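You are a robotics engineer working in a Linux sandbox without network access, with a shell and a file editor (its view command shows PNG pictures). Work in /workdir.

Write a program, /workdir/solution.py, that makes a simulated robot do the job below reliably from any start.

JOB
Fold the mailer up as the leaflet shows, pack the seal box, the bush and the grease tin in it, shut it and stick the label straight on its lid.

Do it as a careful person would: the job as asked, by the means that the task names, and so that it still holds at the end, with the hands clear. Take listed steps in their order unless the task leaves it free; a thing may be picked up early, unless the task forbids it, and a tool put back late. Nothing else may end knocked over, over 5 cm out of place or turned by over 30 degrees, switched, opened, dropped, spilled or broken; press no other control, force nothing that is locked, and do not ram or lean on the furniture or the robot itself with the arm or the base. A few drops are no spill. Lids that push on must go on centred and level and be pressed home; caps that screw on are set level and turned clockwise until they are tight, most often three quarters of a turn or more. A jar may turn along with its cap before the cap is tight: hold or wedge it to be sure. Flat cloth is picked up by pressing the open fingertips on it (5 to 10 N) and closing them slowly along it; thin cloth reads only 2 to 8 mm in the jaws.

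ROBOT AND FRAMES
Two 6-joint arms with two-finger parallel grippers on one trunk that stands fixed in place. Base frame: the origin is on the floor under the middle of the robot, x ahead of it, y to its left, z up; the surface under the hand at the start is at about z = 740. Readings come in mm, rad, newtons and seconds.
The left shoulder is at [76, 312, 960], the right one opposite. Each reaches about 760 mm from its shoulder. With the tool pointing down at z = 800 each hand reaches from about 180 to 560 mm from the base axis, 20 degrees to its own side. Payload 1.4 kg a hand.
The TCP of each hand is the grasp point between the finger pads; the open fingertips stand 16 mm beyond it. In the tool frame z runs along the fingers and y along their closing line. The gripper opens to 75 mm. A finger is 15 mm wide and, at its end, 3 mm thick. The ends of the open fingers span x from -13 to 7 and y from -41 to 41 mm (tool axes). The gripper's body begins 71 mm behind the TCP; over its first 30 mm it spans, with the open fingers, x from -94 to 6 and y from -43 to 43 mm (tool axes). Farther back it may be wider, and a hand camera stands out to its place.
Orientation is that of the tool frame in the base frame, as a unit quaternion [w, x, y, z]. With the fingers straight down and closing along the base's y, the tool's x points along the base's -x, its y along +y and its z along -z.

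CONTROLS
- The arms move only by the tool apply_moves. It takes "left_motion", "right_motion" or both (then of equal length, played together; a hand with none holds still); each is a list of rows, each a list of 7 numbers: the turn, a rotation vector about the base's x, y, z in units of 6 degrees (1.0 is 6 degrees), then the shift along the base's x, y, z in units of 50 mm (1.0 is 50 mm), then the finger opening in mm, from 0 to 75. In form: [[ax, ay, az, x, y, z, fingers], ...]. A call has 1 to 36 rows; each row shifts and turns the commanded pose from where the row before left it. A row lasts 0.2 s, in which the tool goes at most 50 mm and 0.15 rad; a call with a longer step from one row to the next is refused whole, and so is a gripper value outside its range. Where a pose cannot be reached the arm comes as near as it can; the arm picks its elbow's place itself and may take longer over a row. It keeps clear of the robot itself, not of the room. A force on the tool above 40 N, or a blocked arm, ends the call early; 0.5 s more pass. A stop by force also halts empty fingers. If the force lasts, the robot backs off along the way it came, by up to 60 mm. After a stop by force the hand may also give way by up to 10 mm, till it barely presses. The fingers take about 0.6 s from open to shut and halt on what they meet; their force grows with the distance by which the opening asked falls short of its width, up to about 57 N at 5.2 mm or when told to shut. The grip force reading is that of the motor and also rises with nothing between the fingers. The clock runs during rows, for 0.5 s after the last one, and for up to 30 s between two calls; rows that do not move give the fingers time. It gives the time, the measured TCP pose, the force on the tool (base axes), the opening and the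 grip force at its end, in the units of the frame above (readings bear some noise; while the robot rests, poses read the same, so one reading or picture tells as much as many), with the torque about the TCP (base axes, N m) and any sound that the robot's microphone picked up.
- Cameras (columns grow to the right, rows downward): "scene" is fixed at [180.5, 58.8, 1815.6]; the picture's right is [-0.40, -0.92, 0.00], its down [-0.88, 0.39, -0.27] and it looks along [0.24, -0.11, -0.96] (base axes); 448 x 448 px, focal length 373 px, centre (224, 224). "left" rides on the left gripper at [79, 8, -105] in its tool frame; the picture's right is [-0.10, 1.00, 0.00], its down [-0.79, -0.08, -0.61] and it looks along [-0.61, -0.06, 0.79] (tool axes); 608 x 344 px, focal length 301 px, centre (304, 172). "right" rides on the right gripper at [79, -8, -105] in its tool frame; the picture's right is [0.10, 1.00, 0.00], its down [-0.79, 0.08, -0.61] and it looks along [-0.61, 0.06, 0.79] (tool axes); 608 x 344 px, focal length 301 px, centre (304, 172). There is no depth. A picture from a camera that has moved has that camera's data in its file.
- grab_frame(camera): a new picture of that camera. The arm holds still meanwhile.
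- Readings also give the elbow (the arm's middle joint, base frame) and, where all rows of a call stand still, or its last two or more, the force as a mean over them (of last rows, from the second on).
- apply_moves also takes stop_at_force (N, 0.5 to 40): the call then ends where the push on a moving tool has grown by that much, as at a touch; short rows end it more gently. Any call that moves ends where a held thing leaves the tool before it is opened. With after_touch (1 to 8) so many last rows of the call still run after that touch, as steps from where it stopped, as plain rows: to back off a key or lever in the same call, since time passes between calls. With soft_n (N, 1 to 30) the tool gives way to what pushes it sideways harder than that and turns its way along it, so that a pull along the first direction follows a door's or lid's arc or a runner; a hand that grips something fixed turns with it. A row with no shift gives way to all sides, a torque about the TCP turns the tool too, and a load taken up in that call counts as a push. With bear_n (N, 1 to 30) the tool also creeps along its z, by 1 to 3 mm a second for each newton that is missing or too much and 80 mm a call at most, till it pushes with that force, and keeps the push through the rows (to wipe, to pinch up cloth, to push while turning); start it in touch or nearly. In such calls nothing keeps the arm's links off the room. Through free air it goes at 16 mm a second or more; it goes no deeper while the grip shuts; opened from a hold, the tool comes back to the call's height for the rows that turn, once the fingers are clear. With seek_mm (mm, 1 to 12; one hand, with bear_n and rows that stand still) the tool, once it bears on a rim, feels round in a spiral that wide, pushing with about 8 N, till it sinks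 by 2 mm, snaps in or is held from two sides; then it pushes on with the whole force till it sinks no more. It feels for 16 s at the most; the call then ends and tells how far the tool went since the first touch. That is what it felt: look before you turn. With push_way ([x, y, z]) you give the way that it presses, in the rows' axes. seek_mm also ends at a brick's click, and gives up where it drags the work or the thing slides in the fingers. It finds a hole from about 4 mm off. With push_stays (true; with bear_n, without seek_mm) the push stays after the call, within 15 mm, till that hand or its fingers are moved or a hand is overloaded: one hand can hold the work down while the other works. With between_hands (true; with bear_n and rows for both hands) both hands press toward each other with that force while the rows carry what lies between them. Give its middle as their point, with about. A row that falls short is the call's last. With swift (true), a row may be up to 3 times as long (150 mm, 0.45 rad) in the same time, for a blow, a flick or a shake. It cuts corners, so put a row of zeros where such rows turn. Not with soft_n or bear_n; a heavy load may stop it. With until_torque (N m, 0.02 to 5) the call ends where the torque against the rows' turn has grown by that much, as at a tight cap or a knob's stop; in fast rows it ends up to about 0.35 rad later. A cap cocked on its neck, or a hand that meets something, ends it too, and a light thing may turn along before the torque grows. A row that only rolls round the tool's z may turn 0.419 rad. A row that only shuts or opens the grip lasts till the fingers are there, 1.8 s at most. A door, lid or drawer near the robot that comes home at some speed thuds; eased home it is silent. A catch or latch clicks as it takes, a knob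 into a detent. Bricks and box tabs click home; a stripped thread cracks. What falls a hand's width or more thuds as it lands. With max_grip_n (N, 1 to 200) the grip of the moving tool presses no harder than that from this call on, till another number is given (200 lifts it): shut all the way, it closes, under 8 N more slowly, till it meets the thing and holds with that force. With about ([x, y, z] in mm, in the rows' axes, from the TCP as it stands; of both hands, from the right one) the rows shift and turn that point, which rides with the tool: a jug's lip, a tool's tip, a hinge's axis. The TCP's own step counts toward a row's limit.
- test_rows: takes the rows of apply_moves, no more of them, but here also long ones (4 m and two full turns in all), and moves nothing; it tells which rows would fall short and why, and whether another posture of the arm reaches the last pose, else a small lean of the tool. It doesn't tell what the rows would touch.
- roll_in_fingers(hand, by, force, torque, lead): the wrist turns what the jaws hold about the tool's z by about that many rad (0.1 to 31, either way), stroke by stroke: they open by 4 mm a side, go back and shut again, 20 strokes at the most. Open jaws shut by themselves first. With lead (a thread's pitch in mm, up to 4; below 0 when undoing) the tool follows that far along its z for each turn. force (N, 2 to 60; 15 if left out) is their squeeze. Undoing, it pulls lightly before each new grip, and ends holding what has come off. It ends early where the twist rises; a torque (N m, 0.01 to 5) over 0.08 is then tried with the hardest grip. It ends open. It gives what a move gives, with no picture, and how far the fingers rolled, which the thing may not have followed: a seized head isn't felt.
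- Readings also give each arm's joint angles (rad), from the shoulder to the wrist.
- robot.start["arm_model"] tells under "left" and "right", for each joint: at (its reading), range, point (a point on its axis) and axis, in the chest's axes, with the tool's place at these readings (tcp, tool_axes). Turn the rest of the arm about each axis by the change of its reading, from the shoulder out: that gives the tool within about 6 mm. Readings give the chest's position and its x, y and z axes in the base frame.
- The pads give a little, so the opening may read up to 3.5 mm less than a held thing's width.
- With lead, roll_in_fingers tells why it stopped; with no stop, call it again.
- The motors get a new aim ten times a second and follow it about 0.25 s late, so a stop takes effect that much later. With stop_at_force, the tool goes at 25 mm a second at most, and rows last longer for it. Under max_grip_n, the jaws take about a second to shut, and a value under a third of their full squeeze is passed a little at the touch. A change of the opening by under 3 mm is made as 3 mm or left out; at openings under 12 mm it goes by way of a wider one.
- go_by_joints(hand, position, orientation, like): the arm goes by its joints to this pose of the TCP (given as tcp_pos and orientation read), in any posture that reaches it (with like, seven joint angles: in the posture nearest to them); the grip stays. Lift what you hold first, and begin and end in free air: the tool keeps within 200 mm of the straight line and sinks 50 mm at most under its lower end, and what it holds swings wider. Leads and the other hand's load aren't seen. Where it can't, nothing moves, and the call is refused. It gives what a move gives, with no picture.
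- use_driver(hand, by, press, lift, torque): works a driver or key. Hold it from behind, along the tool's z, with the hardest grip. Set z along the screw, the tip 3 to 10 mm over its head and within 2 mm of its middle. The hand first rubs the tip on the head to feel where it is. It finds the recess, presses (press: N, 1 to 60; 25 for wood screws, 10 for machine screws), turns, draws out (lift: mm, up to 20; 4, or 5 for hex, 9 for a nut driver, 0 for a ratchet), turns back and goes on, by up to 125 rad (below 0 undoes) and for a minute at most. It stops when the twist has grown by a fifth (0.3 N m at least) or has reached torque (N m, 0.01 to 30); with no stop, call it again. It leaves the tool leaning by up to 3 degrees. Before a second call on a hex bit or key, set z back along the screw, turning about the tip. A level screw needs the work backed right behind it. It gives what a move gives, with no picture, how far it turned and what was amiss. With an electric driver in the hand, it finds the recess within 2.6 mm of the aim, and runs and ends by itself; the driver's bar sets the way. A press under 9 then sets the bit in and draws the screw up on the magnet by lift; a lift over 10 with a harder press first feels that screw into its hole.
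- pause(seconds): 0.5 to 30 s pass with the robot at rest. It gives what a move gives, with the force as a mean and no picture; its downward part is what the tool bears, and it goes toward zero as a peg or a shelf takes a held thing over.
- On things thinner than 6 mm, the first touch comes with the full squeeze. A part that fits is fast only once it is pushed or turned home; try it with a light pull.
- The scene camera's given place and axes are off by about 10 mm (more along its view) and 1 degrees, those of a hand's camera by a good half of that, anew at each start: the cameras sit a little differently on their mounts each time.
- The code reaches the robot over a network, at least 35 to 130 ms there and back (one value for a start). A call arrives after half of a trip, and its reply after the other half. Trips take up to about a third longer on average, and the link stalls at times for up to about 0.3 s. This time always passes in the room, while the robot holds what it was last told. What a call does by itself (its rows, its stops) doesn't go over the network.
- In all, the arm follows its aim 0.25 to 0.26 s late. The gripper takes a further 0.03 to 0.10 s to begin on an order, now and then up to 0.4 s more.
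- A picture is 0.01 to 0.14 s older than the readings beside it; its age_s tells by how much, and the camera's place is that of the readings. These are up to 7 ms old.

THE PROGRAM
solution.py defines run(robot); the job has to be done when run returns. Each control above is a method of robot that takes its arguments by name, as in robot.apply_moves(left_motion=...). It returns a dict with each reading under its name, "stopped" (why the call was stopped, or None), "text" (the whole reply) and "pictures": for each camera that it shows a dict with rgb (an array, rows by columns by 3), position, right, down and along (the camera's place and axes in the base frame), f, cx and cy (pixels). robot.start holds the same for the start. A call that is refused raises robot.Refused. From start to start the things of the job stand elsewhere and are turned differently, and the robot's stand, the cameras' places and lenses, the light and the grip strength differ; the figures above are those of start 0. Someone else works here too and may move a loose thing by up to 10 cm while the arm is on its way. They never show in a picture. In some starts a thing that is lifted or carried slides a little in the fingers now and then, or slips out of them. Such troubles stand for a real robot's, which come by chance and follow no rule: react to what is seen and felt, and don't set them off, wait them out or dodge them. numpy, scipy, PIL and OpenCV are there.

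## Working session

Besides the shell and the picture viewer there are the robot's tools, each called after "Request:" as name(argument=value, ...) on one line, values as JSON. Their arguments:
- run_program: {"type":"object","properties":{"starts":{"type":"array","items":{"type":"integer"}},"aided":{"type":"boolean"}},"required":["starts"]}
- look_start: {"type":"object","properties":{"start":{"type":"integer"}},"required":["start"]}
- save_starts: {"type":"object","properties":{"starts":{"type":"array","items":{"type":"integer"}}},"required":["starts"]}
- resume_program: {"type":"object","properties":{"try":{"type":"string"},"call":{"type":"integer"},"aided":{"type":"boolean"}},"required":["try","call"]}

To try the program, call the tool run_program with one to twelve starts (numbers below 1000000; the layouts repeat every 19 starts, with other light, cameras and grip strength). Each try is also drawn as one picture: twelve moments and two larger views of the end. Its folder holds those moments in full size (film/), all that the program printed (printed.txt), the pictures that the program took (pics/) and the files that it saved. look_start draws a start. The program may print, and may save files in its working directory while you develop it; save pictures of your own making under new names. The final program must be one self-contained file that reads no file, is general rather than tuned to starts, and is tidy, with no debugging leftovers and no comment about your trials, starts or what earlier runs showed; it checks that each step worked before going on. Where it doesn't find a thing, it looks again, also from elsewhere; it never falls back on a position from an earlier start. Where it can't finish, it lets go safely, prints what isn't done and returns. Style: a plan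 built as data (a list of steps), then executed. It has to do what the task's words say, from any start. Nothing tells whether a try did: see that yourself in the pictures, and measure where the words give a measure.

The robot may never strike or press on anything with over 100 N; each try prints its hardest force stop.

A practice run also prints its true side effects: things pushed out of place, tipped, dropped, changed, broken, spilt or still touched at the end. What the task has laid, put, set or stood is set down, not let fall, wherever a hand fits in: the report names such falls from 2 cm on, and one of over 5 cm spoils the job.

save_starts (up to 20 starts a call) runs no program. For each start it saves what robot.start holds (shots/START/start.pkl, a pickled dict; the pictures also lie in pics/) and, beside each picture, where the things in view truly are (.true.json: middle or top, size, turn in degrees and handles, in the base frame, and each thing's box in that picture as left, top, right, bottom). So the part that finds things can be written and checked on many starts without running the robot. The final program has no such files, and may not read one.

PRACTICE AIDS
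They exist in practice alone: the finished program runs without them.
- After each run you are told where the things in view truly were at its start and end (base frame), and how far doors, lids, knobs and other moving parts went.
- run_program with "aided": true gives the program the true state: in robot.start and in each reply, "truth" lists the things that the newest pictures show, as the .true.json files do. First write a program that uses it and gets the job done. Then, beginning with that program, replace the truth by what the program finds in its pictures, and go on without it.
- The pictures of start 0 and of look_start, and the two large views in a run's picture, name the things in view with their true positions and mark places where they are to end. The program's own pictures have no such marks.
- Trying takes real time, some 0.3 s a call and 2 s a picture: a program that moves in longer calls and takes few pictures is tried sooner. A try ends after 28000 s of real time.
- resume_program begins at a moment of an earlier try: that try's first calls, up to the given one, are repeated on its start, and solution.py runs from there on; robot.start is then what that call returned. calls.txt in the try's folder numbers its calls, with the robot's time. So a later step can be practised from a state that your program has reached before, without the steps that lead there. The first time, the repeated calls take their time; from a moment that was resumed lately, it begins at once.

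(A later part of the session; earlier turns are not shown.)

View /workdir/runs/122_start173/film.png

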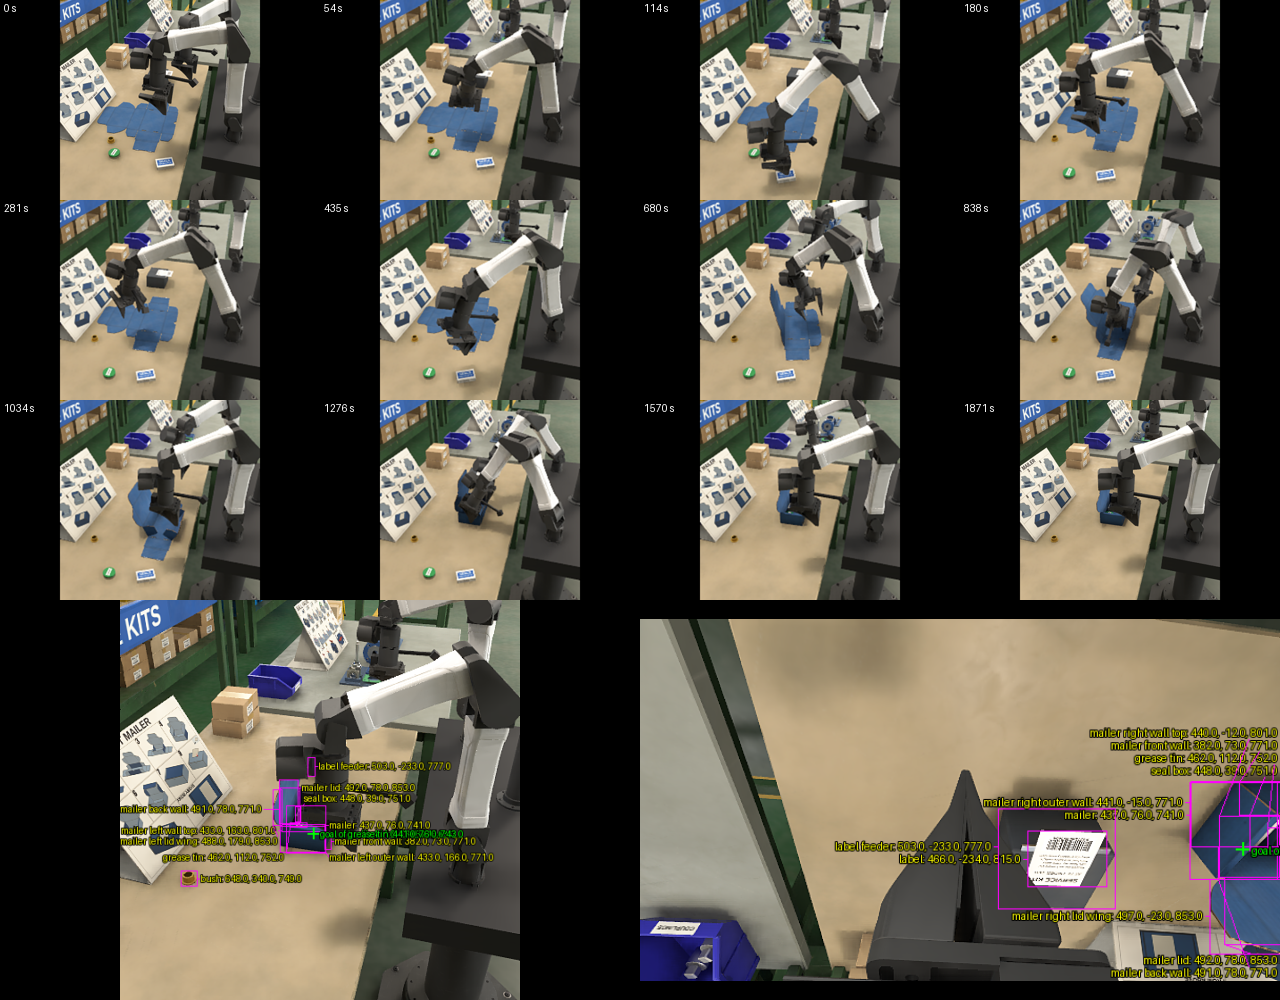

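```bash
cd /workdir; cat dev/src/6_pack.py; sed -n 1,90p dev/src/2_things.py
```

```text
# ---------------------------------------------------------------- the parts

def column(points, top):
    return np.concatenate([np.c_[points, np.full(len(points), TABLE + z)]
                           for z in np.linspace(4, top, 2 + int(top) // 25)])


def part_rim(name, place):
    """Points round a part's footprint."""
    if name != "seal box":
        return ring(place, PARTS[name].size[1] / 2)
    return place[:2] + (ring(vec(0, 0), 50).clip((-35, -23), (35, 23)) @ rz(place[2])[:2, :2].T)


def obstacles(cell, without=None):
    """Points on the mailer and the loose parts."""
    loose = [column(part_rim(name, place), 18) for name, place in cell.parts.items() if name != without]
    card = cell.mailer.surface(10)
    return np.concatenate(loose + [card[card[:, 2] > TABLE + 6]])


def grasp_at(name, place, heading, lean, tilt=0):
    opening = PARTS[name].width + 22
    height = 3.5 + 7 * abs(sind(lean)) + 0.4 * opening * abs(sind(tilt))
    return Way(vec(*place[:2], TABLE + height), attitude(heading, lean, tilt), opening, pace=12)


def choose_grasp(cell, name, leans, tilts, missed):
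    """The hand and the heading, lean and tilt with which it takes a part most freely; None if there is no room.

    Choices that have `missed` the part count for less.
    """
    place, points, options = cell.parts[name], obstacles(cell, name), []
    headings = place[2] % 180 + vec(0, 180) if name == "seal box" else np.arange(45, 316, 15)
    side = LEFT if place[1] > -60 else RIGHT
    for pose in product(headings, leans, tilts):
        grasp = grasp_at(name, place, *pose)
        room = min(cell.arms[side].room(grasp), cell.arms[side].room(raised(grasp, 45)), 3 * hand_gap(grasp, points),
                   2 * cell.table.gap(hand_points(grasp)), 10 * (hand_points(grasp)[:, 2].min() - TABLE))
        faults = 0.02 * abs(pose[0] - 195) + 0.05 * abs(pose[1] - 20) + abs(pose[2]) + 3 * missed.count((side, pose))
        options += [(min(room, 30) - faults, pose)] * int(room > 6)
    return (side, max(options)[1]) if options else None


def sight_part(cell, name, side):
    """Where this hand's camera sees a part lying on the table; None if it does not."""
    return spot_part(name, [cell.view(side)], lambda middle: cell.table.gap(vec((*middle, TABLE))) > 10)


def look_at_part(cell, name, side, pose):
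    """Looks at a part from as steeply above as the arm allows. Tells whether it still lies where it did."""
    place, (heading, lean, tilt) = cell.parts[name], pose
    hovers = [withdrawn(grasp_at(name, place, heading, angle, slant), 85)
              for slant in (tilt, 2 * tilt) for angle in np.linspace(min(lean, 0), lean, 4)]
    cell.travel({side: max(hovers, key=lambda way: min(cell.arms[side].room(way), 10))}, still=1)
    seen = sight_part(cell, name, side)
    cell.parts[name] = find_part(cell, name) if seen is None else seen
    return (seen is not None and norm(seen[:2] - place[:2]) < 25
            and (name != "seal box" or abs(wrap(seen[2] - place[2], 180)) < 12))


def find_part(cell, name):
    """Looks for a part all over the table, beginning where it lay; from other sides after failures."""
    last, points = cell.parts.pop(name, cell.mailer.place), obstacles(cell)
    for spot in sorted(block(range(270, 571, 100), range(-525, 526, 150), (TABLE,)),
                       key=lambda spot: norm((spot - last)[:2])):
        side = LEFT if spot[1] > 0 else RIGHT
        ways = [Way(spot + axes @ (40, 0, -160), axes, 75)
                for heading in np.roll((180, 140, 220, 100, 260), -len(cell.failures))
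                for lean in (-15, 0, 20, 35) for axes in [attitude(heading, lean)]]
        way = next((way for way in ways if cell.room(side, way) > 10 and hand_gap(way, points) > 30), None)
        if way is not None:
            cell.travel({side: way, -side: parked(-side)}, still=1)
            place = sight_part(cell, name, side)
            if place is not None:
                return place
    raise Trouble(f"the {name} is not to be seen")


def lift(cell, name, side, pose):
    """Grips a part and lifts it a little. Tells whether it has come along."""
    place, (heading, lean, tilt) = cell.parts[name], pose
    grasp = grasp_at(name, place, heading + wrap(place[2] - heading, 180) * (name == "seal box"), lean, tilt)
    cell.move({side: [raised(grasp, 30, 20)]}, free=True)
    cell.move({side: [raised(grasp, 28), grasp]}, still=1)
    cell.move({side: [grasp._replace(grip=0)]}, still=8, grip_force=PARTS[name].force)
    cell.held_part = side, name, grasp
    if cell.grips(side, name):
        cell.move({side: [raised(grasp._replace(grip=0), 35, 12)]}, free=True)
    if not cell.grips(side, name):
        putting_back = [grasp._replace(grip=0)] + [grasp] * 4
        cell.move({side: putting_back * cell.clamps(side, 4) + [withdrawn(grasp, 45)]}, grip_force=200)
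    return bool(cell.held_part)


def pick(cell, name, leans, tilts=(0,)):
    """Takes a part off the table. Returns the hand with its heading, lean and tilt, or None if there is no room."""
    if name not in cell.parts:
        cell.parts[name] = find_part(cell, name)
    missed = []
    for _ in range(8):
        choice = choose_grasp(cell, name, leans, tilts, missed)
        if choice is None:
            return None
        cell.park(-choice[0])
        if look_at_part(cell, name, *choice):
            if lift(cell, name, *choice):
                del cell.parts[name]
                return choice
            missed.append(choice)
    raise Trouble(f"the {name} is not to be got hold of")


def set_down(cell, side, way, height):
    """Lowers what a hand holds from this height till it stands, lets go and rises again."""
    arm = cell.arms[side]
    held = way._replace(grip=0)
    cell.move({side: [raised(held, height, 20)]}, free=True)
    cell.move({side: [raised(held, height - 2), raised(held, 12, 10), raised(held, -2, 4)]}, still=1)
    cell.held_part = None
    loose = raised(way, -1, 10)._replace(grip=arm.width + 9)
    cell.move({side: [loose] * 4 + [raised(loose, 25, 10), raised(loose, height + 15, 20)]}, grip_force=200)


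def put_in(cell, name, side=LEFT):
    """Sets the held part down in its place in the mailer."""
    part = PARTS[name]
    height = grasp_at(name, (0, 0), 0, part.lean).tip[2] - TABLE + CARD

    def target(frame, v=part.place[1]):
        return frame.way((part.place[0] * frame.sign, v, height), attitude(-90, part.lean), 0)

    cell.travel({side: raised(target(cell.side(side), -25), 125)}, still=1)
    if cell.grips(side, name):
        set_down(cell, side, target(cell.aim(side)), 78)


def distance_to(spots, points):
    return norm(spots[:, None, :2] - points[:, :2]).min(1, initial=500)


def move_aside(cell, name):
    """Moves a part to where it is out of the way and easy to take for packing."""
    choice = pick(cell, name, range(-40, 51, 15), (0, -7, 7, -11, 11))
    if choice is None:
        raise Trouble(f"there is no room to take the {name}")
    side, (_, lean, tilt) = choice
    arm, spots = cell.arms[side], block(np.arange(260, 561, 20), -side * np.arange(160, 581, 20), (TABLE,))
    rooms = np.min([distance_to(spots, cell.keep_clear) - 55, distance_to(spots, obstacles(cell)) - 60,
                    cell.table.gap(spots[:, None]) - 55, cell.table.behind_edge(spots) - 60], 0)
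    merits, options = rooms.clip(max=30) - 0.03 * norm(spots[:, :2] - (430, -330 * side)), []
    for k, heading in product(np.argsort(-merits)[:120], 180 - side * vec(0, 25)):
        room = min(arm.room(raised(grasp_at(name, spots[k], heading, *pose), height))
                   for pose in ((lean, tilt), (PARTS[name].lean, 0)) for height in (0, 60))
        options.append((merits[k] + 3 * min(room, 20), *spots[k, :2], heading))
    place = vec(*max(options)[1:])
    way = grasp_at(name, place, place[2], lean, tilt)._replace(grip=0)
    cell.travel({side: raised(way, 40, 25)}, still=1)
    if cell.grips(side, name):
        set_down(cell, side, way, 30)
    else:
        place = find_part(cell, name)
    cell.parts[name] = place


def pack(cell, name):
    for _ in range(3):
        choice = pick(cell, name, (PARTS[name].lean,))
        if choice:
            return put_in(cell, name, choice[0])
        move_aside(cell, name)


def packed(cell, name):
    """Whether the part is seen in the mailer. If it has got lost on its way there, it is looked for."""
    if sum(area_inside(name, cell.mailer, view) for view in cell.views) > 0.45 * PARTS[name].width ** 2:
        cell.parts.pop(name, None)
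    elif name not in cell.parts:
        place = find_part(cell, name)
        if (np.abs((place - cell.mailer.place)[:2] @ cell.mailer.axes[:2, :2]) > (85, 54)).any():
            cell.parts[name] = place
    return name not in cell.parts
# ---------------------------------------------------------------- the parts, the label and the table

# A part: the test for its colour, the height and size of what has that colour, its width in the jaws,
# and its place in the mailer with the hand's lean there.
Part = namedtuple("Part", "colour height size width force place lean")
PARTS = {
    "seal box": Part(lambda warm, yellow: (warm < -0.05) & (yellow < -0.16), 17, (59, 28), 46, 8, (37, 4), 36),
    "grease tin": Part(lambda warm, yellow: (warm < -0.2) & (yellow > 0.2), 15, (48, 47), 47, 13, (-38, 18), 39),
    "bush": Part(lambda warm, yellow: (warm > -0.08) & (yellow > 0.44), 7.5, (37, 33), 26, 15, (-11, -24), 20),
}
LABEL_SIZE, FEEDER_HEIGHT = (90, 70), 75
MAP_CORNER, MAP_SIZE = vec(100, -700), (750, 1400)


def wood(view):
    """Where a view shows the bare table, which pales where it is overexposed."""
    (warm, yellow), glare = chroma(view.rgb), view.rgb > 250
    return ((warm > 0.02) | glare[..., 0]) & (warm < 0.3) & (yellow > 0.11 - 0.04 * glare[..., 1]) & (yellow < 0.5)


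def from_above(view, image, height):
    """An image of this view laid on a level plane, at 1 px per mm with x to the right; nan where it is not seen."""
    lens = np.array([[view.focal, 0, view.centre[0]], [0, view.focal, view.centre[1]], [0, 0, 1]])
    plane = np.c_[np.eye(3)[:, :2], vec(*MAP_CORNER, TABLE + height) - view.place]
    steep = view.rays(np.indices(image.shape)[::-1].reshape(2, -1).T)[:, 2].reshape(image.shape) < -0.3
    usable = np.where(steep & ~view.hidden, image, np.nan).astype(np.float32)
    return cv2.warpPerspective(usable, lens @ view.axes.T @ plane, MAP_SIZE,
                               flags=cv2.INTER_LINEAR | cv2.WARP_INVERSE_MAP, borderValue=np.nan)


def disc(size):
    return cv2.getStructuringElement(cv2.MORPH_ELLIPSE, (size, size))


def opened(mask, size):
    return cv2.morphologyEx(mask.astype(np.uint8), cv2.MORPH_OPEN, disc(size))


def patches(plan, size):
    """The wholly seen patches of a mask from above, holes filled and spurs cut off: middle, heading and sides."""
    def outlines(mask):
        found = cv2.findContours(mask, cv2.RETR_LIST, cv2.CHAIN_APPROX_NONE)[0]
        return [outline for outline in found if 0.3 < -cv2.contourArea(outline, True) / np.prod(size) < 2]

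    mask = cv2.morphologyEx((plan > 0.5).astype(np.uint8), cv2.MORPH_CLOSE, disc(5))
    mask = cv2.drawContours(np.zeros_like(mask), outlines(mask), -1, 1, cv2.FILLED)
    mask = opened(mask, size[1] // 7 * 2 + 1)
    unseen = cv2.dilate(np.isnan(plan).astype(np.uint8), disc(5))
    for outline in outlines(mask):
        if unseen[outline[:, 0, 1], outline[:, 0, 0]].mean() < 0.05:
            _, sides, angle = cv2.minAreaRect(outline)
            moments = cv2.moments(cv2.convexHull(outline))
            yield (MAP_CORNER + vec(moments["m10"], moments["m01"]) / moments["m00"],
                   angle + 90 * (sides[1] > sides[0]), vec(max(sides), min(sides)) + 0.5)


def ring(middle, radius):
    angles = np.arange(0, 360, 10)
    return middle[:2] + radius * np.c_[cosd(angles), sind(angles)]


def spot_part(name, views, possible=lambda middle: True):
    """Where a part lies, by the view that shows it best: x, y and the heading of its long side; None if none does."""
    part, found = PARTS[name], []
    for view in views:
        ground = from_above(view, wood(view) | (view.blueness[1] == 1), part.height)
        for middle, heading, sides in patches(from_above(view, part.colour(*chroma(view.rgb)), part.height), part.size):
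            around = sample(ground, ring(middle, part.size[0] / 2 + 20) - MAP_CORNER, 0)
            misfit, sight = np.abs(sides / part.size - 1).max(), np.r_[middle, TABLE] - view.place
            if misfit < 0.33 and np.nansum(around) > 0.4 * np.isfinite(around).sum() + 1 and possible(middle):
                found.append((norm(sight) ** 2 / -sight[2] * (0.15 + misfit), vec(*middle, heading)))
    return min(found, key=lambda entry: entry[0])[1] if found else None


def area_inside(name, mailer, view):
    """How many square mm of a part's top the view shows within the open mailer, where the light is bluer."""
    part, (warm, yellow) = PARTS[name], chroma(view.rgb)
    pale = (abs(warm) < 0.2) & (abs(yellow + 0.07) < 0.18) & (view.rgb.min(2) > 60) & (view.blueness[1] == 0)
    mask = pale if name == "seal box" else part.colour(warm, yellow + 0.18 * (warm < -0.2))
    points = block(np.arange(-78, 79, 2), np.arange(-48, 49, 2), (CARD + part.height,)) @ mailer.axes.T + mailer.origin
    points = points[mailer.depth(view.place, unit(points - view.place)) > norm(points - view.place)]
    return 4 * np.nansum(sample(opened(mask, 2), view.project(points), 0))


def spot_label(views):
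    """Where the views best show a white label on a dark feeder amid bare wood: x, y and turn; None if nowhere."""
    def masks(view):
        bare = wood(view)
        red, _, blue = np.median(view.rgb[bare], 0) if bare.any() else (0, 0, 255)
        return (view.rgb.min(2) > min(1.35 * blue, 240),
```

```bash
cd /workdir; ls dev | tr '\n' ' '; echo; cat dev/harness.py | head -80; sed -n 1,60p dev/src/2_see.py; sed -n 76,125p dev/src/2_see.py
```

```text
L.py ba.py base.py colfit.py crop.py cu.py dp.py dry.py dryall.sh ds.py e1.py e10.py e11.py e12.py e2.py e3.py e4.py e5.py e6.py e7.py e8.py e9.py ed.py err.py err2.py fake.py fing.py harness.py hs.py hv.py kin.py kin0.py last.sh lb.py lg.py lib.py lt.py mk.sh off.py ops.py pk.py pp.py pt.py pw.sh rc.py reach.py rect.py rect2.py rig.py room.pkl sheet.py sm.sh src src_067 src_079 src_084 src_094 src_104 src_107 src_108 src_112 src_114 src_119 src_120pre src_121 src_122 src_122pre stiff.py t1.py tc.sh tips.py tk.py top.py tr.py tv.py x1.py x10.py x2.py x3.py x4.py x5.py x6.py x7.py x8.py x9.py zoom.py 
# ---- dev harness
import os,sys,pickle,time
np.set_printoptions(precision=1,suppress=True,linewidth=200)
DRY='fake.py' in sys.argv[0]
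LOG=open('log.txt','a') if os.path.exists('.link') else sys.stdout
def say(*a): print(*a,file=LOG,flush=True)
def short(n): return ''.join(w[0] for w in n.split())
class Spy:
    def __init__(s,robot,n=0): s.robot=robot; s.n=n; s.start=robot.start; s.Refused=robot.Refused; s.truth={}; s.last=robot.start
    def recent(s): return {k:t for k,t in s.truth.items() if s.n-t['n']<3}
    def __getattr__(s,k):
        def f(**kw):
            r=getattr(s.robot,k)(**kw); s.n+=1
            s.fresh={t['name']:dict(t,n=s.n) for t in r.get('truth') or []}; s.truth.update(s.fresh)
            if k!='grab_frame': s.last=r
            ex=[l for l in r.get('text','').split('\n') if l and not l.startswith(('left_','right_','t:','chest','left joints allow','right joints allow','stops so far'))]
            if ex and k!='grab_frame': say('  !!',s.n,str(ex)[:230])
            return r
        return f
_view,_scene=Cell.view,Cell.scene_view
def keep(cell,v,tag):
    if os.path.exists('.link'):
        os.makedirs('v',exist_ok=True); n=cell.robot.n
        pickle.dump(dict(v=dict(v.__dict__,rgb=None,hidden=np.packbits(v.hidden)),tag=tag,m=(cell.mailer.place,cell.mailer.folds),truth=cell.robot.fresh),open(f'v/{n:03d}.pkl','wb')); cv2.imwrite(f'v/{n:03d}_{tag}.png',v.rgb[...,::-1])
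    return v
Cell.view=lambda c,s:keep(c,_view(c,s),NAME[s]); Cell.scene_view=lambda c:keep(c,_scene(c),'scene')
def freeze(o):
    if isinstance(o,Way): return ('Way',tuple(o))
    if type(o).__name__ in('Arm','Mailer','Table','View','Needs'): return ('obj',type(o).__name__,freeze(o.__dict__))
    if isinstance(o,dict): return {k:freeze(v) for k,v in o.items()}
    if isinstance(o,(list,tuple)): return ('seq',[freeze(v) for v in o])
    return o
def thaw(o):
    if isinstance(o,tuple):
        if o[0]=='Way': return Way(*o[1])
        if o[0]=='seq': return [thaw(v) for v in o[1]]
        x=object.__new__(globals()[o[1]]); x.__dict__.update(thaw(o[2])); return x
    return {k:thaw(v) for k,v in o.items()} if isinstance(o,dict) else o
def save(cell,tag=''):
    os.makedirs('st',exist_ok=True); pickle.dump(freeze({k:v for k,v in cell.__dict__.items() if k not in('robot','views')}),open(f'st/{cell.robot.n}.pkl','wb')); cell.__dict__.pop('dev',0)
    say(f'== call {cell.robot.n} t={cell.robot.last["t"]:.0f}',tag)
def resume(robot,run,n,st='*'):
    import glob
    c=object.__new__(Cell); c.__dict__.update(thaw(pickle.load(open(glob.glob(f'/workdir/runs/{run:03d}_start{st}/st/{n}.pkl')[0],'rb')))); c.robot=Spy(robot,n); c.views=[]; c.__dict__.setdefault('failures',[]); c.__dict__.setdefault('gains',dict(left=1.,right=1.,scene=1.))
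    if DRY: robot.adopt(c)
    return c
def now(cell,*names):
    T=cell.robot.fresh; return {short(k[7:]):round(t['now']) for k,t in T.items() if 'now' in t and (k[7:] in names if names else abs(t['now'])>1.5)}
def show(cell,side,tag=''):
    a=cell.arms[side]; M=cell.mailer.axes.T; t,R=a.pose()
    say('  ',cell.robot.n,tag,a.name[0],'at',(M@(a.goal.tip-cell.mailer.origin)).round().astype(int),'err',M@(t-a.goal.tip),'F',M@a.force,'cmd',M@a.goal.load[:3],'w',round(a.width),now(cell))
def compare(cell):
    m=cell.robot.truth.get('mailer')
    if m: say('  ',cell.robot.n,'pose',cell.mailer.place,'-truth',cell.mailer.place-(*m['centre'][:2],m['yaw']),{short(k):(round(a),round(cell.robot.recent().get('mailer '+k,{}).get('now',-99))) for k,a in cell.mailer.folds.items() if abs(a)>3 or abs(cell.robot.recent().get('mailer '+k,{}).get('now',0))>3})

_look=Cell.look
def sync(cell):
    if DRY: return
    cell.scene_view(); T=cell.robot.recent(); m=T['mailer']; p=vec(*m['centre'][:2],m['yaw'])
    if not hasattr(cell,'off'): cell.off=cell.mailer.place-p
    cell.mailer=Mailer(p+cell.off,{k:T.get('mailer '+k,{}).get('now',a) for k,a in cell.mailer.folds.items()})
    say('  ',cell.robot.n,'at',p,{short(k):round(a) for k,a in cell.mailer.folds.items() if abs(a)>1.5})
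def truth_look(cell,ranges=None,span=None):
    cell.home()
    if DRY: cell.mailer=cell.mailer.changed(folds={k:(a+b)/2 for k,(a,b) in (ranges or {}).items()}); return cell.mailer.folds
    for s in NAME: cell.view(s)
    sync(cell); return cell.mailer.folds
def stepwise(cell,side,ways,n,tag=''):
    for k in range(0,len(ways),n): _move(cell,{side:ways[k:k+n]}); show(cell,side,tag)
_move=_plain=Cell.move
TRACE=[0]; SNAP=[0]
def traced(cell,paths,*a,**k):
    if DRY and os.environ.get('FAST'): return _plain(cell,paths,*a,**k)
    if DRY: return _move(cell,paths,*a,**k)
    if TRACE[0] and len(paths)==1 and len(list(paths.values())[0])>8:
        (s,w),=paths.items(); return stepwise(cell,s,w,TRACE[0])
    _move(cell,paths,*a,**k)
    if TRACE[0]:
        for s in paths:
            if cell.arms[s].goal.load.any():
# ---------------------------------------------------------------- pictures

# The chroma of the table top, the card and the robot in a camera with no colour cast.
TINTS = vec((0.1, 0.215), (-0.33, -0.305), (0, -0.01))


def chroma(rgb):
    """A picture's log ratios of red to green and of green to blue."""
    logs = np.log(cv2.GaussianBlur(rgb.astype(np.float32), (0, 0), 0.6) + 8)
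    return logs[..., 0] - logs[..., 1], logs[..., 1] - logs[..., 2]


def white_balance(rgb):
    """The gains that take out a camera's colour cast, judged by the tints that fill its picture."""
    small = cv2.resize(rgb, None, fx=0.25, fy=0.25, interpolation=cv2.INTER_AREA)
    tints = KDTree(np.stack(chroma(small), -1)[small.max(2) < 245])
    casts = vec(*product(np.arange(-0.25, 0.25, 0.01), repeat=2))
    counts = sum(tints.query_ball_point(casts[:, None] + TINTS, reach, return_length=True) for reach in (0.015, 0.04))
    warm, yellow = casts[np.sqrt(counts).sum(1).argmax()]
    gains = np.exp([-warm, 0, yellow])
    return gains / gains.min()


def outward(project, points, tangents, normals):
    """Pixel positions of edge points and the unit normals there that point the way of `normals`."""
    pixels = project(points)
    across = unit((project(points + tangents) - pixels)[:, ::-1] * (1, -1))
    return pixels, across * np.sign(((project(points + normals) - pixels) * across).sum(1))[:, None]


def sample(image, pixels, order=1):
    return map_coordinates(image, [pixels[..., 1], pixels[..., 0]], order=order, cval=np.nan, output=float)


def find_edges(image, inside, pixels, normals, reach):
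    """Seeks, within `reach` px along each normal, where `image` drops on leaving the mask `inside`.

    Returns the places and the drops as a share of the level within (nan where nothing is seen).
    """
    steps = np.arange(-reach - 3, reach + 3.1, 0.5)
    probes = pixels[:, None] + normals[:, None] * steps[:, None]
    level = sample(image, probes)
    drop = (level[:, 3:-9] - level[:, 9:-3]) / np.maximum(level[:, 1:-11], 20)
    drop *= sample(inside, probes[:, 1:-11], 0)
    merit = np.minimum(np.nan_to_num(drop), 1) + 0.05 * np.nan_to_num(drop) - 0.35 * np.abs(steps[6:-6]) / reach
    rows, best = np.arange(len(pixels))[:, None], merit.argmax(1)[:, None]
    around = best + 6 + np.arange(-4, 4)
    slope = np.nan_to_num(level[rows, around] - level[rows, around + 1]).clip(0) + 1e-6
    offset = (slope * (steps[around] + 0.25)).sum(1) / slope.sum(1)
    return pixels + normals * offset[:, None], drop[rows, best][:, 0]


class View:
    """A picture, its camera's pose, and what the hands hide in it."""

    def __init__(self, picture, place, axes, hands):
        self.rgb, self.place, self.axes, self.read = picture["rgb"], place, axes, (place, axes)
        self.focal, self.centre = picture["f"], vec(picture["cx"], picture["cy"]) - 0.5
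        self.hidden = self.covered(hands)

        return unit(np.c_[(pixels - self.centre) / self.focal, np.ones(len(pixels))] @ self.axes.T)

    @cached_property
    def blueness(self):
        """How much blue exceeds red, and where the picture has the card's colour (nan if hidden)."""
        red, green, blue = np.moveaxis(self.rgb.astype(np.float32), 2, 0)
        excess = blue - red
        card = (excess > 0.2 * (blue + red) + 4) & (green - red > 0.2 * excess)
        return np.where(self.hidden, np.nan, excess), np.where(self.hidden, np.nan, card)

    @cached_property
    def votes(self):
        """1 where the picture has the card's colour, -1 where it has another, 0 where it is hidden."""
        return np.nan_to_num(2 * self.blueness[1] - 1).astype(np.int8)


# ---------------------------------------------------------------- the mailer

CARD, PIXELS_PER_POINT = 2.6, 25
Panel = namedtuple("Panel", "parent hinge out corners")


def mailer_panels():
    """The blank's panels: what each hangs on, a point of its crease, the way out from it, its outline."""
    def both(half):
        return half + [(-u, v) for u, v in half[::-1]]

    def flip(corners, u_sign, v_sign=1):
        return [(u * u_sign, v * v_sign) for u, v in corners][::u_sign * v_sign]

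    def strip(u0, half0, u1, half1):
        return [(u0, -half0), (u1, -half1), (u1, half1), (u0, half0)]

    ear = [(87.3, 57), (130, 57.5), (136.6, 61), (136.6, 94.8), (111.7, 109), (87.3, 110.6)]
    wing = [(80, 114.5), (86.8, 116.7), (98.5, 122), (109, 131.3), (119, 143.8), (129.1, 159.8),
            (129.2, 193.8), (80, 211.1)]
    tuck = [(74.8, 218.3), (74.8, 249.4), (72.8, 257.6), (68.5, 264.1), (62.5, 268.7), (54.1, 270.9)]
    panels = {
        "floor": Panel(None, (0, 54), (0, -1), both([(90.8, -54), (90.8, 54)])),
        "front wall": Panel("floor", (0, -54), (0, -1),
                            both([(4, -102), (9, -106), (11, -112.5), (87.3, -112.5), (87.3, -54)])),
        "back wall": Panel("floor", (0, 54), (0, 1), both([(87.3, 54), (87.3, 113)])),
        "lid": Panel("back wall", (0, 113), (0, 1), both([(80, 113), (80, 218.3)])),
        "tuck flap": Panel("lid", (0, 218.3), (0, 1), both(tuck)),
    }
    for s, side in NAME.items():
        for name, parent, u, corners in (
                ("front ear", "front wall", 87.3, flip(ear, 1, -1)),
                ("back ear", "back wall", 87.3, ear),
                ("lid wing", "lid", 80, wing),
```

```bash
cd /workdir; sed -n 45,200p runs/122_start173/calls.txt | awk '{printf "%s:%s:%s ", $1,$2,substr($4,1,1)}'; echo; ls runs/122_start173/pics | grep png | sed -n 28,110p | tr '\n' ' '
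```

```text
45:70.5:a 46:70.5:g 47:73.3:a 48:73.4:g 49:78.7:a 50:93.8:a 51:95.4:a 52:95.5:g 53:96.7:a 54:98.2:a 55:102.2:a 56:103.4:a 57:106.8:a 58:107.8:a 59:111.5:a 60:113.7:a 61:116.2:a 62:119.0:a 63:119.0:g 64:120.2:a 65:121.8:a 66:125.8:a 67:126.9:a 68:130.1:a 69:130.8:a 70:133.0:a 71:135.1:a 72:137.5:a 73:139.7:a 74:139.7:g 75:140.9:a 76:142.5:a 77:147.7:a 78:148.8:a 79:151.0:a 80:152.4:a 81:152.4:g 82:154.3:a 83:154.4:g 84:156.0:a 85:156.1:g 86:157.7:a 87:157.8:g 88:160.1:a 89:162.5:a 90:162.5:g 91:164.4:a 92:164.4:g 93:166.1:a 94:166.2:g 95:167.8:a 96:167.9:g 97:170.1:a 98:172.5:a 99:172.6:g 100:174.5:a 101:174.5:g 102:176.2:a 103:176.2:g 104:177.9:a 105:178.0:g 106:180.3:a 107:182.7:a 108:182.8:g 109:184.7:a 110:184.7:g 111:186.4:a 112:186.4:g 113:188.1:a 114:188.1:g 115:190.3:a 116:192.7:a 117:192.8:g 118:194.7:a 119:194.7:g 120:196.4:a 121:196.4:g 122:198.1:a 123:198.1:g 124:200.3:a 125:202.7:a 126:202.8:g 127:204.7:a 128:204.7:g 129:206.4:a 130:206.4:g 131:208.1:a 132:208.1:g 133:210.6:a 134:213.1:a 135:213.1:g 136:215.0:a 137:215.1:g 138:216.7:a 139:216.8:g 140:218.5:a 141:218.5:g 142:219.3:a 143:220.9:a 144:222.1:a 145:222.8:a 146:224.2:a 147:227.1:a 148:227.1:g 149:227.2:g 150:228.9:a 151:229.0:g 152:229.0:g 153:239.2:a 154:243.3:a 155:243.3:g 156:246.0:a 157:246.0:g 158:247.7:a 159:247.7:g 160:249.4:a 161:249.4:g 162:251.8:a 163:251.8:g 164:254.9:a 165:255.0:g 166:257.0:a 167:260.0:a 168:260.0:g 169:262.9:a 170:262.9:g 171:264.6:a 172:264.6:g 173:266.3:a 174:266.3:g 175:268.6:a 176:268.7:g 177:271.7:a 178:271.8:g 179:273.9:a 180:276.9:a 181:276.9:g 182:279.8:a 183:279.8:g 184:281.5:a 185:281.5:g 186:283.2:a 187:283.2:g 188:285.6:a 189:285.6:g 190:288.7:a 191:288.8:g 192:290.8:a 193:293.8:a 194:293.8:g 195:296.7:a 196:296.7:g 197:298.4:a 198:298.4:g 199:300.1:a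 200:300.1:g 
058_left.png 064_left.png 078_left.png 092_left.png 1000_right.png 1002_left.png 1004_right.png 1006_left.png 1008_right.png 1010_right.png 1012_right.png 1014_right.png 1017_right.png 1019_right.png 101_left.png 1021_right.png 1023_right.png 1025_right.png 1027_right.png 1029_right.png 1031_right.png 1033_right.png 1035_right.png 103_left.png 1040_right.png 1041_left.png 1043_right.png 1044_left.png 1046_left.png 1048_left.png 1050_right.png 1052_left.png 1054_right.png 1056_left.png 1058_left.png 105_left.png 1060_right.png 1062_left.png 1064_right.png 1066_left.png 1068_right.png 1070_right.png 1072_left.png 1074_left.png 1076_right.png 1078_left.png 107_left.png 1080_right.png 1082_left.png 1084_right.png 1086_right.png 1089_left.png 1091_right.png 1093_left.png 1095_left.png 1097_right.png 1099_left.png 1101_right.png 1103_right.png 1105_right.png 1107_right.png 1115_right.png 1116_left.png 1118_right.png 1119_left.png 111_left.png 1121_left.png 1123_left.png 1125_right.png 1127_left.png 1129_right.png 1131_left.png 1133_left.png 1135_right.png 1137_left.png 1139_right.png 113_left.png 1141_left.png 1143_right.png 1145_right.png 1147_left.png 1149_left.png 1151_right.png 
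```

```bash
cd /workdir; cat dev/crop.py; ls runs/122_start173/pics | grep png | sort -n | sed -n 26,60p | tr '\n' ' '; P=runs/122_start173/pics; python3 dev/crop.py 2 1 0 0 608 344 $P/078_left.png $P/092_left.png $P/101_left.png $P/103_left.png $P/105_left.png $P/107_left.png
```

```text
"""crop.py cols scale x0 y0 x1 y1 files.. (pictures turned upright first)"""
import sys,cv2,numpy as np,os
c=int(sys.argv[1]); k=float(sys.argv[2]); x0,y0,x1,y1=map(int,sys.argv[3:7]); T=[]
for f in sys.argv[7:]:
    im=cv2.imread(f); im=im if 'scene' in f or 'film' in f else im[::-1,::-1]; im=cv2.resize(im[y0:y1,x0:x1],None,fx=k,fy=k,interpolation=cv2.INTER_CUBIC if k>1 else cv2.INTER_AREA); cv2.putText(im,os.path.basename(f)[:6],(2,12),0,.45,(0,255,255)); T.append(im)
h=max(t.shape[0] for t in T); w=max(t.shape[1] for t in T); S=np.zeros((h*-(-len(T)//c),w*min(c,len(T)),3),'u1')
for i,t in enumerate(T): S[h*(i//c):,w*(i%c):][:t.shape[0],:t.shape[1]]=t
cv2.imwrite('/workdir/tmp/a.png',S)
053_left.png 055_left.png 058_left.png 064_left.png 078_left.png 092_left.png 101_left.png 103_left.png 105_left.png 107_left.png 111_left.png 113_left.png 115_left.png 117_left.png 121_left.png 123_left.png 125_left.png 127_left.png 131_left.png 133_left.png 135_left.png 137_left.png 141_left.png 143_left.png 145_left.png 147_left.png 151_left.png 153_left.png 155_left.png 157_left.png 160_left.png 163_left.png 165_left.png 167_left.png 175_right.png 
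```

View /workdir/tmp/a.png

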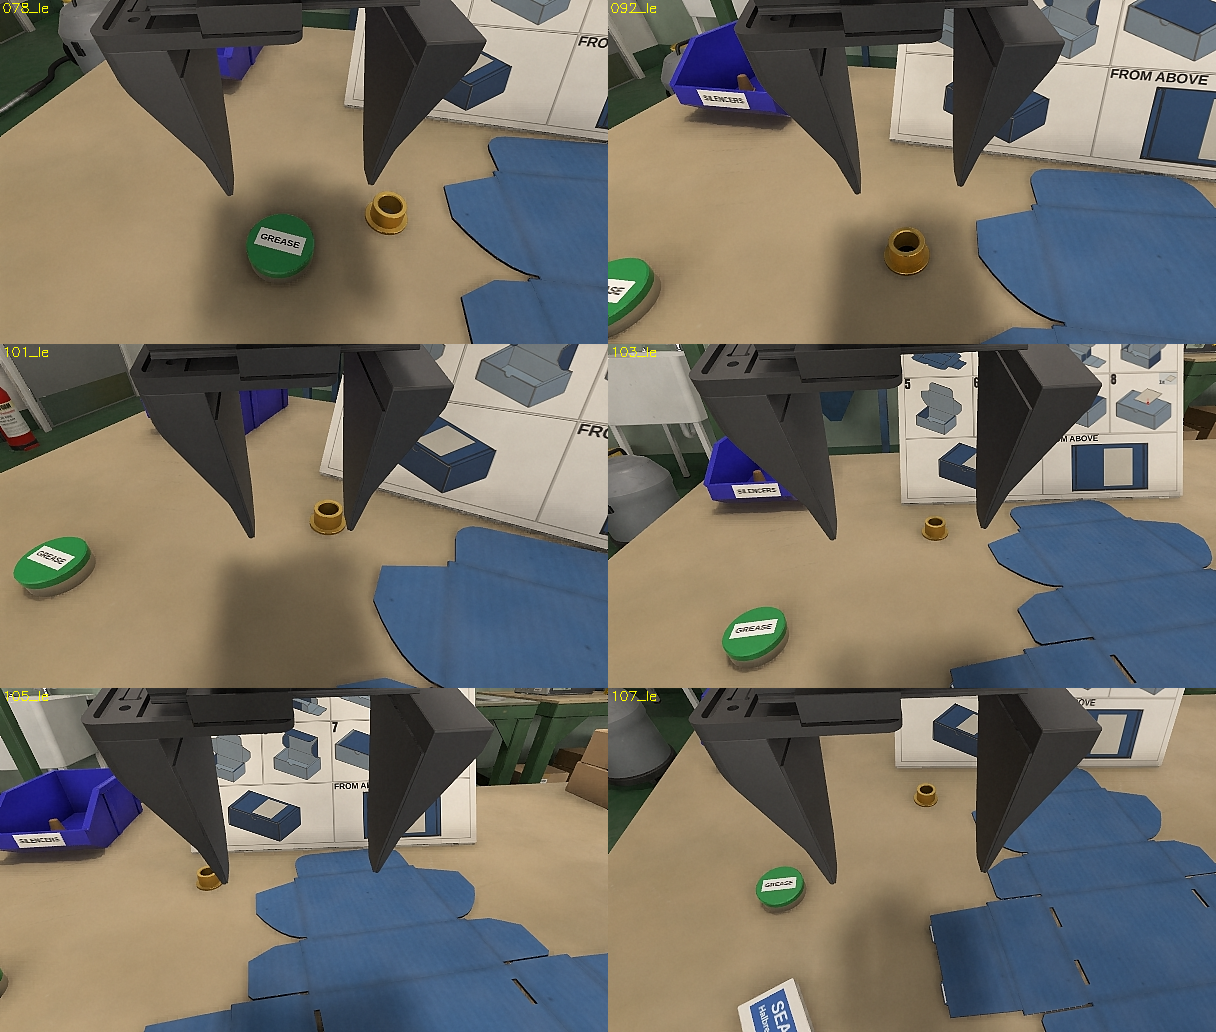

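```bash
cd /workdir; P=runs/122_start173/pics; python3 dev/crop.py 2 1 0 0 608 344 $P/111_left.png $P/121_left.png $P/160_left.png $P/151_left.png; grep -n "class Table" -A48 dev/src/2_things.py; cat dev/x9.py | head -70; cat dev/x10.py | head -40
```

```text
138:class Table:
139-    """What is fixed about the work: the table's front edge, all that stands on it, and the robot's trunk."""
140-
141-    GRID = 5
142-
143-    def __init__(self, views, loose, label):
144-        """Maps where the views show no bare wood, but for the `loose` points, which belong to the job's things."""
145-        plan = reduce(np.fmax, (from_above(view, wood(view), 0) for view in views))
146-        bare = opened(plan > 0.5, 15) > 0
147-        covered = np.zeros(bare.shape, np.uint8)
148-        for point in (loose - MAP_CORNER).astype(int).tolist():
149-            cv2.circle(covered, point, 22, 1, cv2.FILLED)
150-        lines = np.arange(250, MAP_SIZE[1] - 250)
151-        first = bare[lines].argmax(1)
152-        edge = (np.c_[first, lines] + MAP_CORNER)[bare[lines, first] & (covered[lines, first] == 0)]
153-        self.edge = least_squares(lambda line: np.polyval(line, edge[:, 1]) - edge[:, 0], (0, np.median(edge[:, 0])),
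154-                                  loss="cauchy", f_scale=5).x
155-        inward = self.behind_edge(np.indices(MAP_SIZE).T + MAP_CORNER)
156-        taken = opened(np.isfinite(plan) & ~bare & (covered == 0) & (inward > 10), 25)
157-        depth = cv2.distanceTransform(taken, cv2.DIST_L2, 5)[::self.GRID, ::self.GRID].T
158-        heights = np.arange(0, 300, self.GRID)
159-        solid = heights < np.maximum(1.5 * depth, (depth > 0) * (FEEDER_HEIGHT + 2))[..., None]
160-        self.shape = np.array(solid.shape)
161-        for zone in TRUNK_ZONES:
162-            solid[tuple(slice(low, high + 1) for low, high in self.cells(zone))] = True
163-        solid[self.cells(feeder_points(label, -LABEL_SIZE[0] / 2))] = True
164-        self.gaps = (distance_transform_edt(~solid) * self.GRID).clip(0, 99).astype(np.uint8)
165-
166-    def cells(self, points):
167-        cells = ((points - (*MAP_CORNER, TABLE)) / self.GRID + 0.5).clip(0, self.shape - 1).astype(int)
168-        return tuple(np.moveaxis(cells, -1, 0))
169-
170-    def gap(self, points):
171-        """How far the nearest of these points stays from all that is fixed."""
172-        return self.gaps[self.cells(points)].min(-1).astype(float)
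173-
174-    def behind_edge(self, points):
175-        return points[..., 0] - np.polyval(self.edge, points[..., 1])
176-
177-
CELL=[None]; TRUST=[0]
def judged_look(cell,ranges=(),shift=0):
    if DRY:
        cell.home(); cell.travel({side: cell.abreast(side) for side in NAME}); cell.clicked=True; cell.views=[0]; cell.mailer=cell.mailer.changed(shift+np.random.randn(3)*(2,2,.7),{k:np.float64(a) for k,a in {**cell.mailer.folds,**dict(ranges)}.items()}); return
    _look(cell,ranges,shift); cell.scene_view(); T=cell.robot.recent(); m=T.get('mailer'); M=cell.mailer
    if not m: return
    p=vec(*m['centre'][:2],m['yaw']); e=M.place-p-cell.off-np.r_[np.cross(UP*np.radians(cell.off[2]),np.r_[p[:2]-cell.p0[:2],0])[:2],0]
    tf={k:T['mailer '+k]['now'] for k in M.folds if 'mailer '+k in T}
    bad={k:a for k,a in tf.items() if abs(a-M.folds[k])>(14 if k[-3:]in('ear','top') or 'inner' in k else 8)}; far=norm(e[:2])>9 or abs(e[2])>3
    say('  ',cell.robot.n,'at',p.astype(int),'err',e,'share',round(SHARE[0],2),' '.join(f'{short(k)}={tf.get(k,-99):.0f}/{M.folds[k]:.0f}' for k in M.folds if k in bad or k in(ranges or{}) or abs(tf.get(k,0)-cell.seen.get(k,0))>6 and k in tf),'BAD'*bool(bad or far))
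    cell.seen.update(tf)
    if TRUST[0]: cell.mailer=M.changed(-e*far,bad)
Cell.look=judged_look
SHARE=[0]; _track=track
def track(*a): r=_track(*a); SHARE[0]=r[1]; return r
STEP=[None]; _attempt=attempt
def attempt(c,steps):
    STEP[0]=steps[0]; r=_attempt(c,steps); save(c,steps[0].title+' '+('ok' if r else 'FAILED')); return r
_mr=make_room
def make_room(c,steps):
    a=_mr(c,steps); say('  ',c.robot.n,'go',a[:1],[int(n.rooms(c,c.mailer.place[None])[0]) for n in c.needs[steps[0].title]]); return a
_slide=slide
def slide(c,p): say('  ',c.robot.n,'slide',c.mailer.place.round(),p); _slide(c,p)
_ma=move_aside
def move_aside(c,k): p=c.parts[k]; _ma(c,k); say('  ',c.robot.n,'aside',k,p.round(),c.parts[k])
_cal=calibrate
def calibrate(c,k):
    CELL[0]=c; v=_cal(c,k); m=c.robot.truth.get('mailer'); c.seen={}
    if m: c.p0=vec(*m['centre'][:2],m['yaw']); c.off=c.mailer.place-c.p0; say('off',c.off)
    return v
_re=rehearse
def rehearse(c,p): _re(c,p); save(c,'ready')
def print(*a,**k): __import__('builtins').print(*a,**dict(k,file=LOG,flush=True))
_run=run
_print=print
def print(*a,**k):
    _print(*a,**k); e=sys.exc_info()[1]
    if e and not isinstance(e,Trouble): import traceback; _print('EXC',*traceback.format_exc().split('\n')[-8:])
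@guard
def run(robot): _run(Spy(robot))
_T=Trouble.__init__
def _ti(s,*a):
    _T(s,*a); import inspect; say('   raised in',[f'{f.function}:{f.lineno}' for f in inspect.stack()[1:7] if f.function not in('traced','traced2','_move')])
Trouble.__init__=_ti
_w=Cell.watch
def loud_watch(c,f,rg=None):
    if DRY: return Rehearsal.watch(c,f)
    r=_w(c,f,rg); T=c.robot.recent(); say('  ',c.robot.n,'watch',*[f"{short(k)}={T.get('mailer '+k,{}).get('now',-99):.1f}/{r.folds[k]:.1f}" for k in (rg or('front wall','back wall'))],'w',*[round(a.width) for a in c.arms.values()],r.place-c.mailer.place); return r
Cell.watch=loud_watch
_route=route
def route(c,s,g):
    t=time.time(); r=_route(c,s,g)
    a=c.arms[s]; P=obstacles(c); G=[round(hand_gap(Way(*a.pose(q),max(w,a.width*c.holds(s))),P)) for q,w,_ in a.sample(r,True)]
    if min(G)<6: say('  ',c.robot.n,'tight',NAME[s][0],sys._getframe(3).f_code.co_name,sys._getframe(2).f_code.co_name,np.argmin(G),len(G),min(G))
    if len(r)>1 and not DRY: say('  ',c.robot.n,'detour',NAME[s][0],len(r)-1,sys._getframe(3).f_code.co_name,round(time.time()-t,1))
    return r
if DRY: support=lambda *a:vec(99,99)
if DRY: settle=lambda m,v,r:(0,m,v); likeness=lambda m,*a: m.folds['lid']
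_fl=fit_label
def fit_label(v,m,a,**k):
    r=_fl(v,m,a,**k); c=CELL[0]; say('  ',c.robot.n,'label fit',r[0],round(r[1],2)); return r
_lc=Cell.look_closely
def loud_lc(c,s,creases=(),covers=()):
    v,m=_lc(c,s,creases,covers)
    if not DRY and c.mailer.folds['lid']>70: w=copy(v); w.hidden=v.hidden|v.covered(covers); say('  ',c.robot.n,'lid fit',m.place-c.mailer.place,v.place-v.read[0],support(m,[w]))
    return v,m
Cell.look_closely=loud_lc
_sp=slide_by_pressing
def slide_by_pressing(c,s):
    if c.mailer.folds['front wall']>50: say('  ',c.robot.n,'pressing slide')
@guard
def run(robot):
    c=Cell(Spy(robot)); look_round(c); save(c,'ready')
    k=list(PARTS)[int(abs(c.mailer.place[0])*7)%3]
    for k in ['seal box',k][:1+(k!='seal box')]:
        p=c.parts[k]; c.parts[k]=p+(60,-60,0); n=c.robot.n
        try: q=find_part(c,k); say('find',k,(c.robot.n-n),p,q-p)
        except Trouble as t: say('find',k,t)
        c.parts[k]=p
    c.park(LEFT); c.label=look_at_label(c); grasp=label_grasp(c); say('grasp',grasp)
    pinch=label_way(c.label,grasp,FEEDER_HEIGHT,LABEL_GAPE)
    c.travel({RIGHT: raised(off_label(pinch, grasp[0]), 45)}, still=1); c.view(RIGHT); save(c,'raised')
    c.move({RIGHT: [off_label(pinch, grasp[0], 2)]}, free=True)
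    c.move({RIGHT: [off_label(pinch, grasp[0]), pinch]}, still=1); c.view(RIGHT); save(c,'at pinch')
    c.move({RIGHT: [pinch._replace(grip=0)]}, still=5, grip_force=20); c.view(RIGHT)
    lifted = raised(pinch._replace(tip=pinch.tip + 10 * pinch.axes[:, 2] * (1, 1, 0), grip=0), 35, 6)
    c.move({RIGHT: [lifted, raised(lifted, 25, 10)]}); c.view(RIGHT); say('label',c.robot.fresh.get('label')); save(c,'lifted')
```

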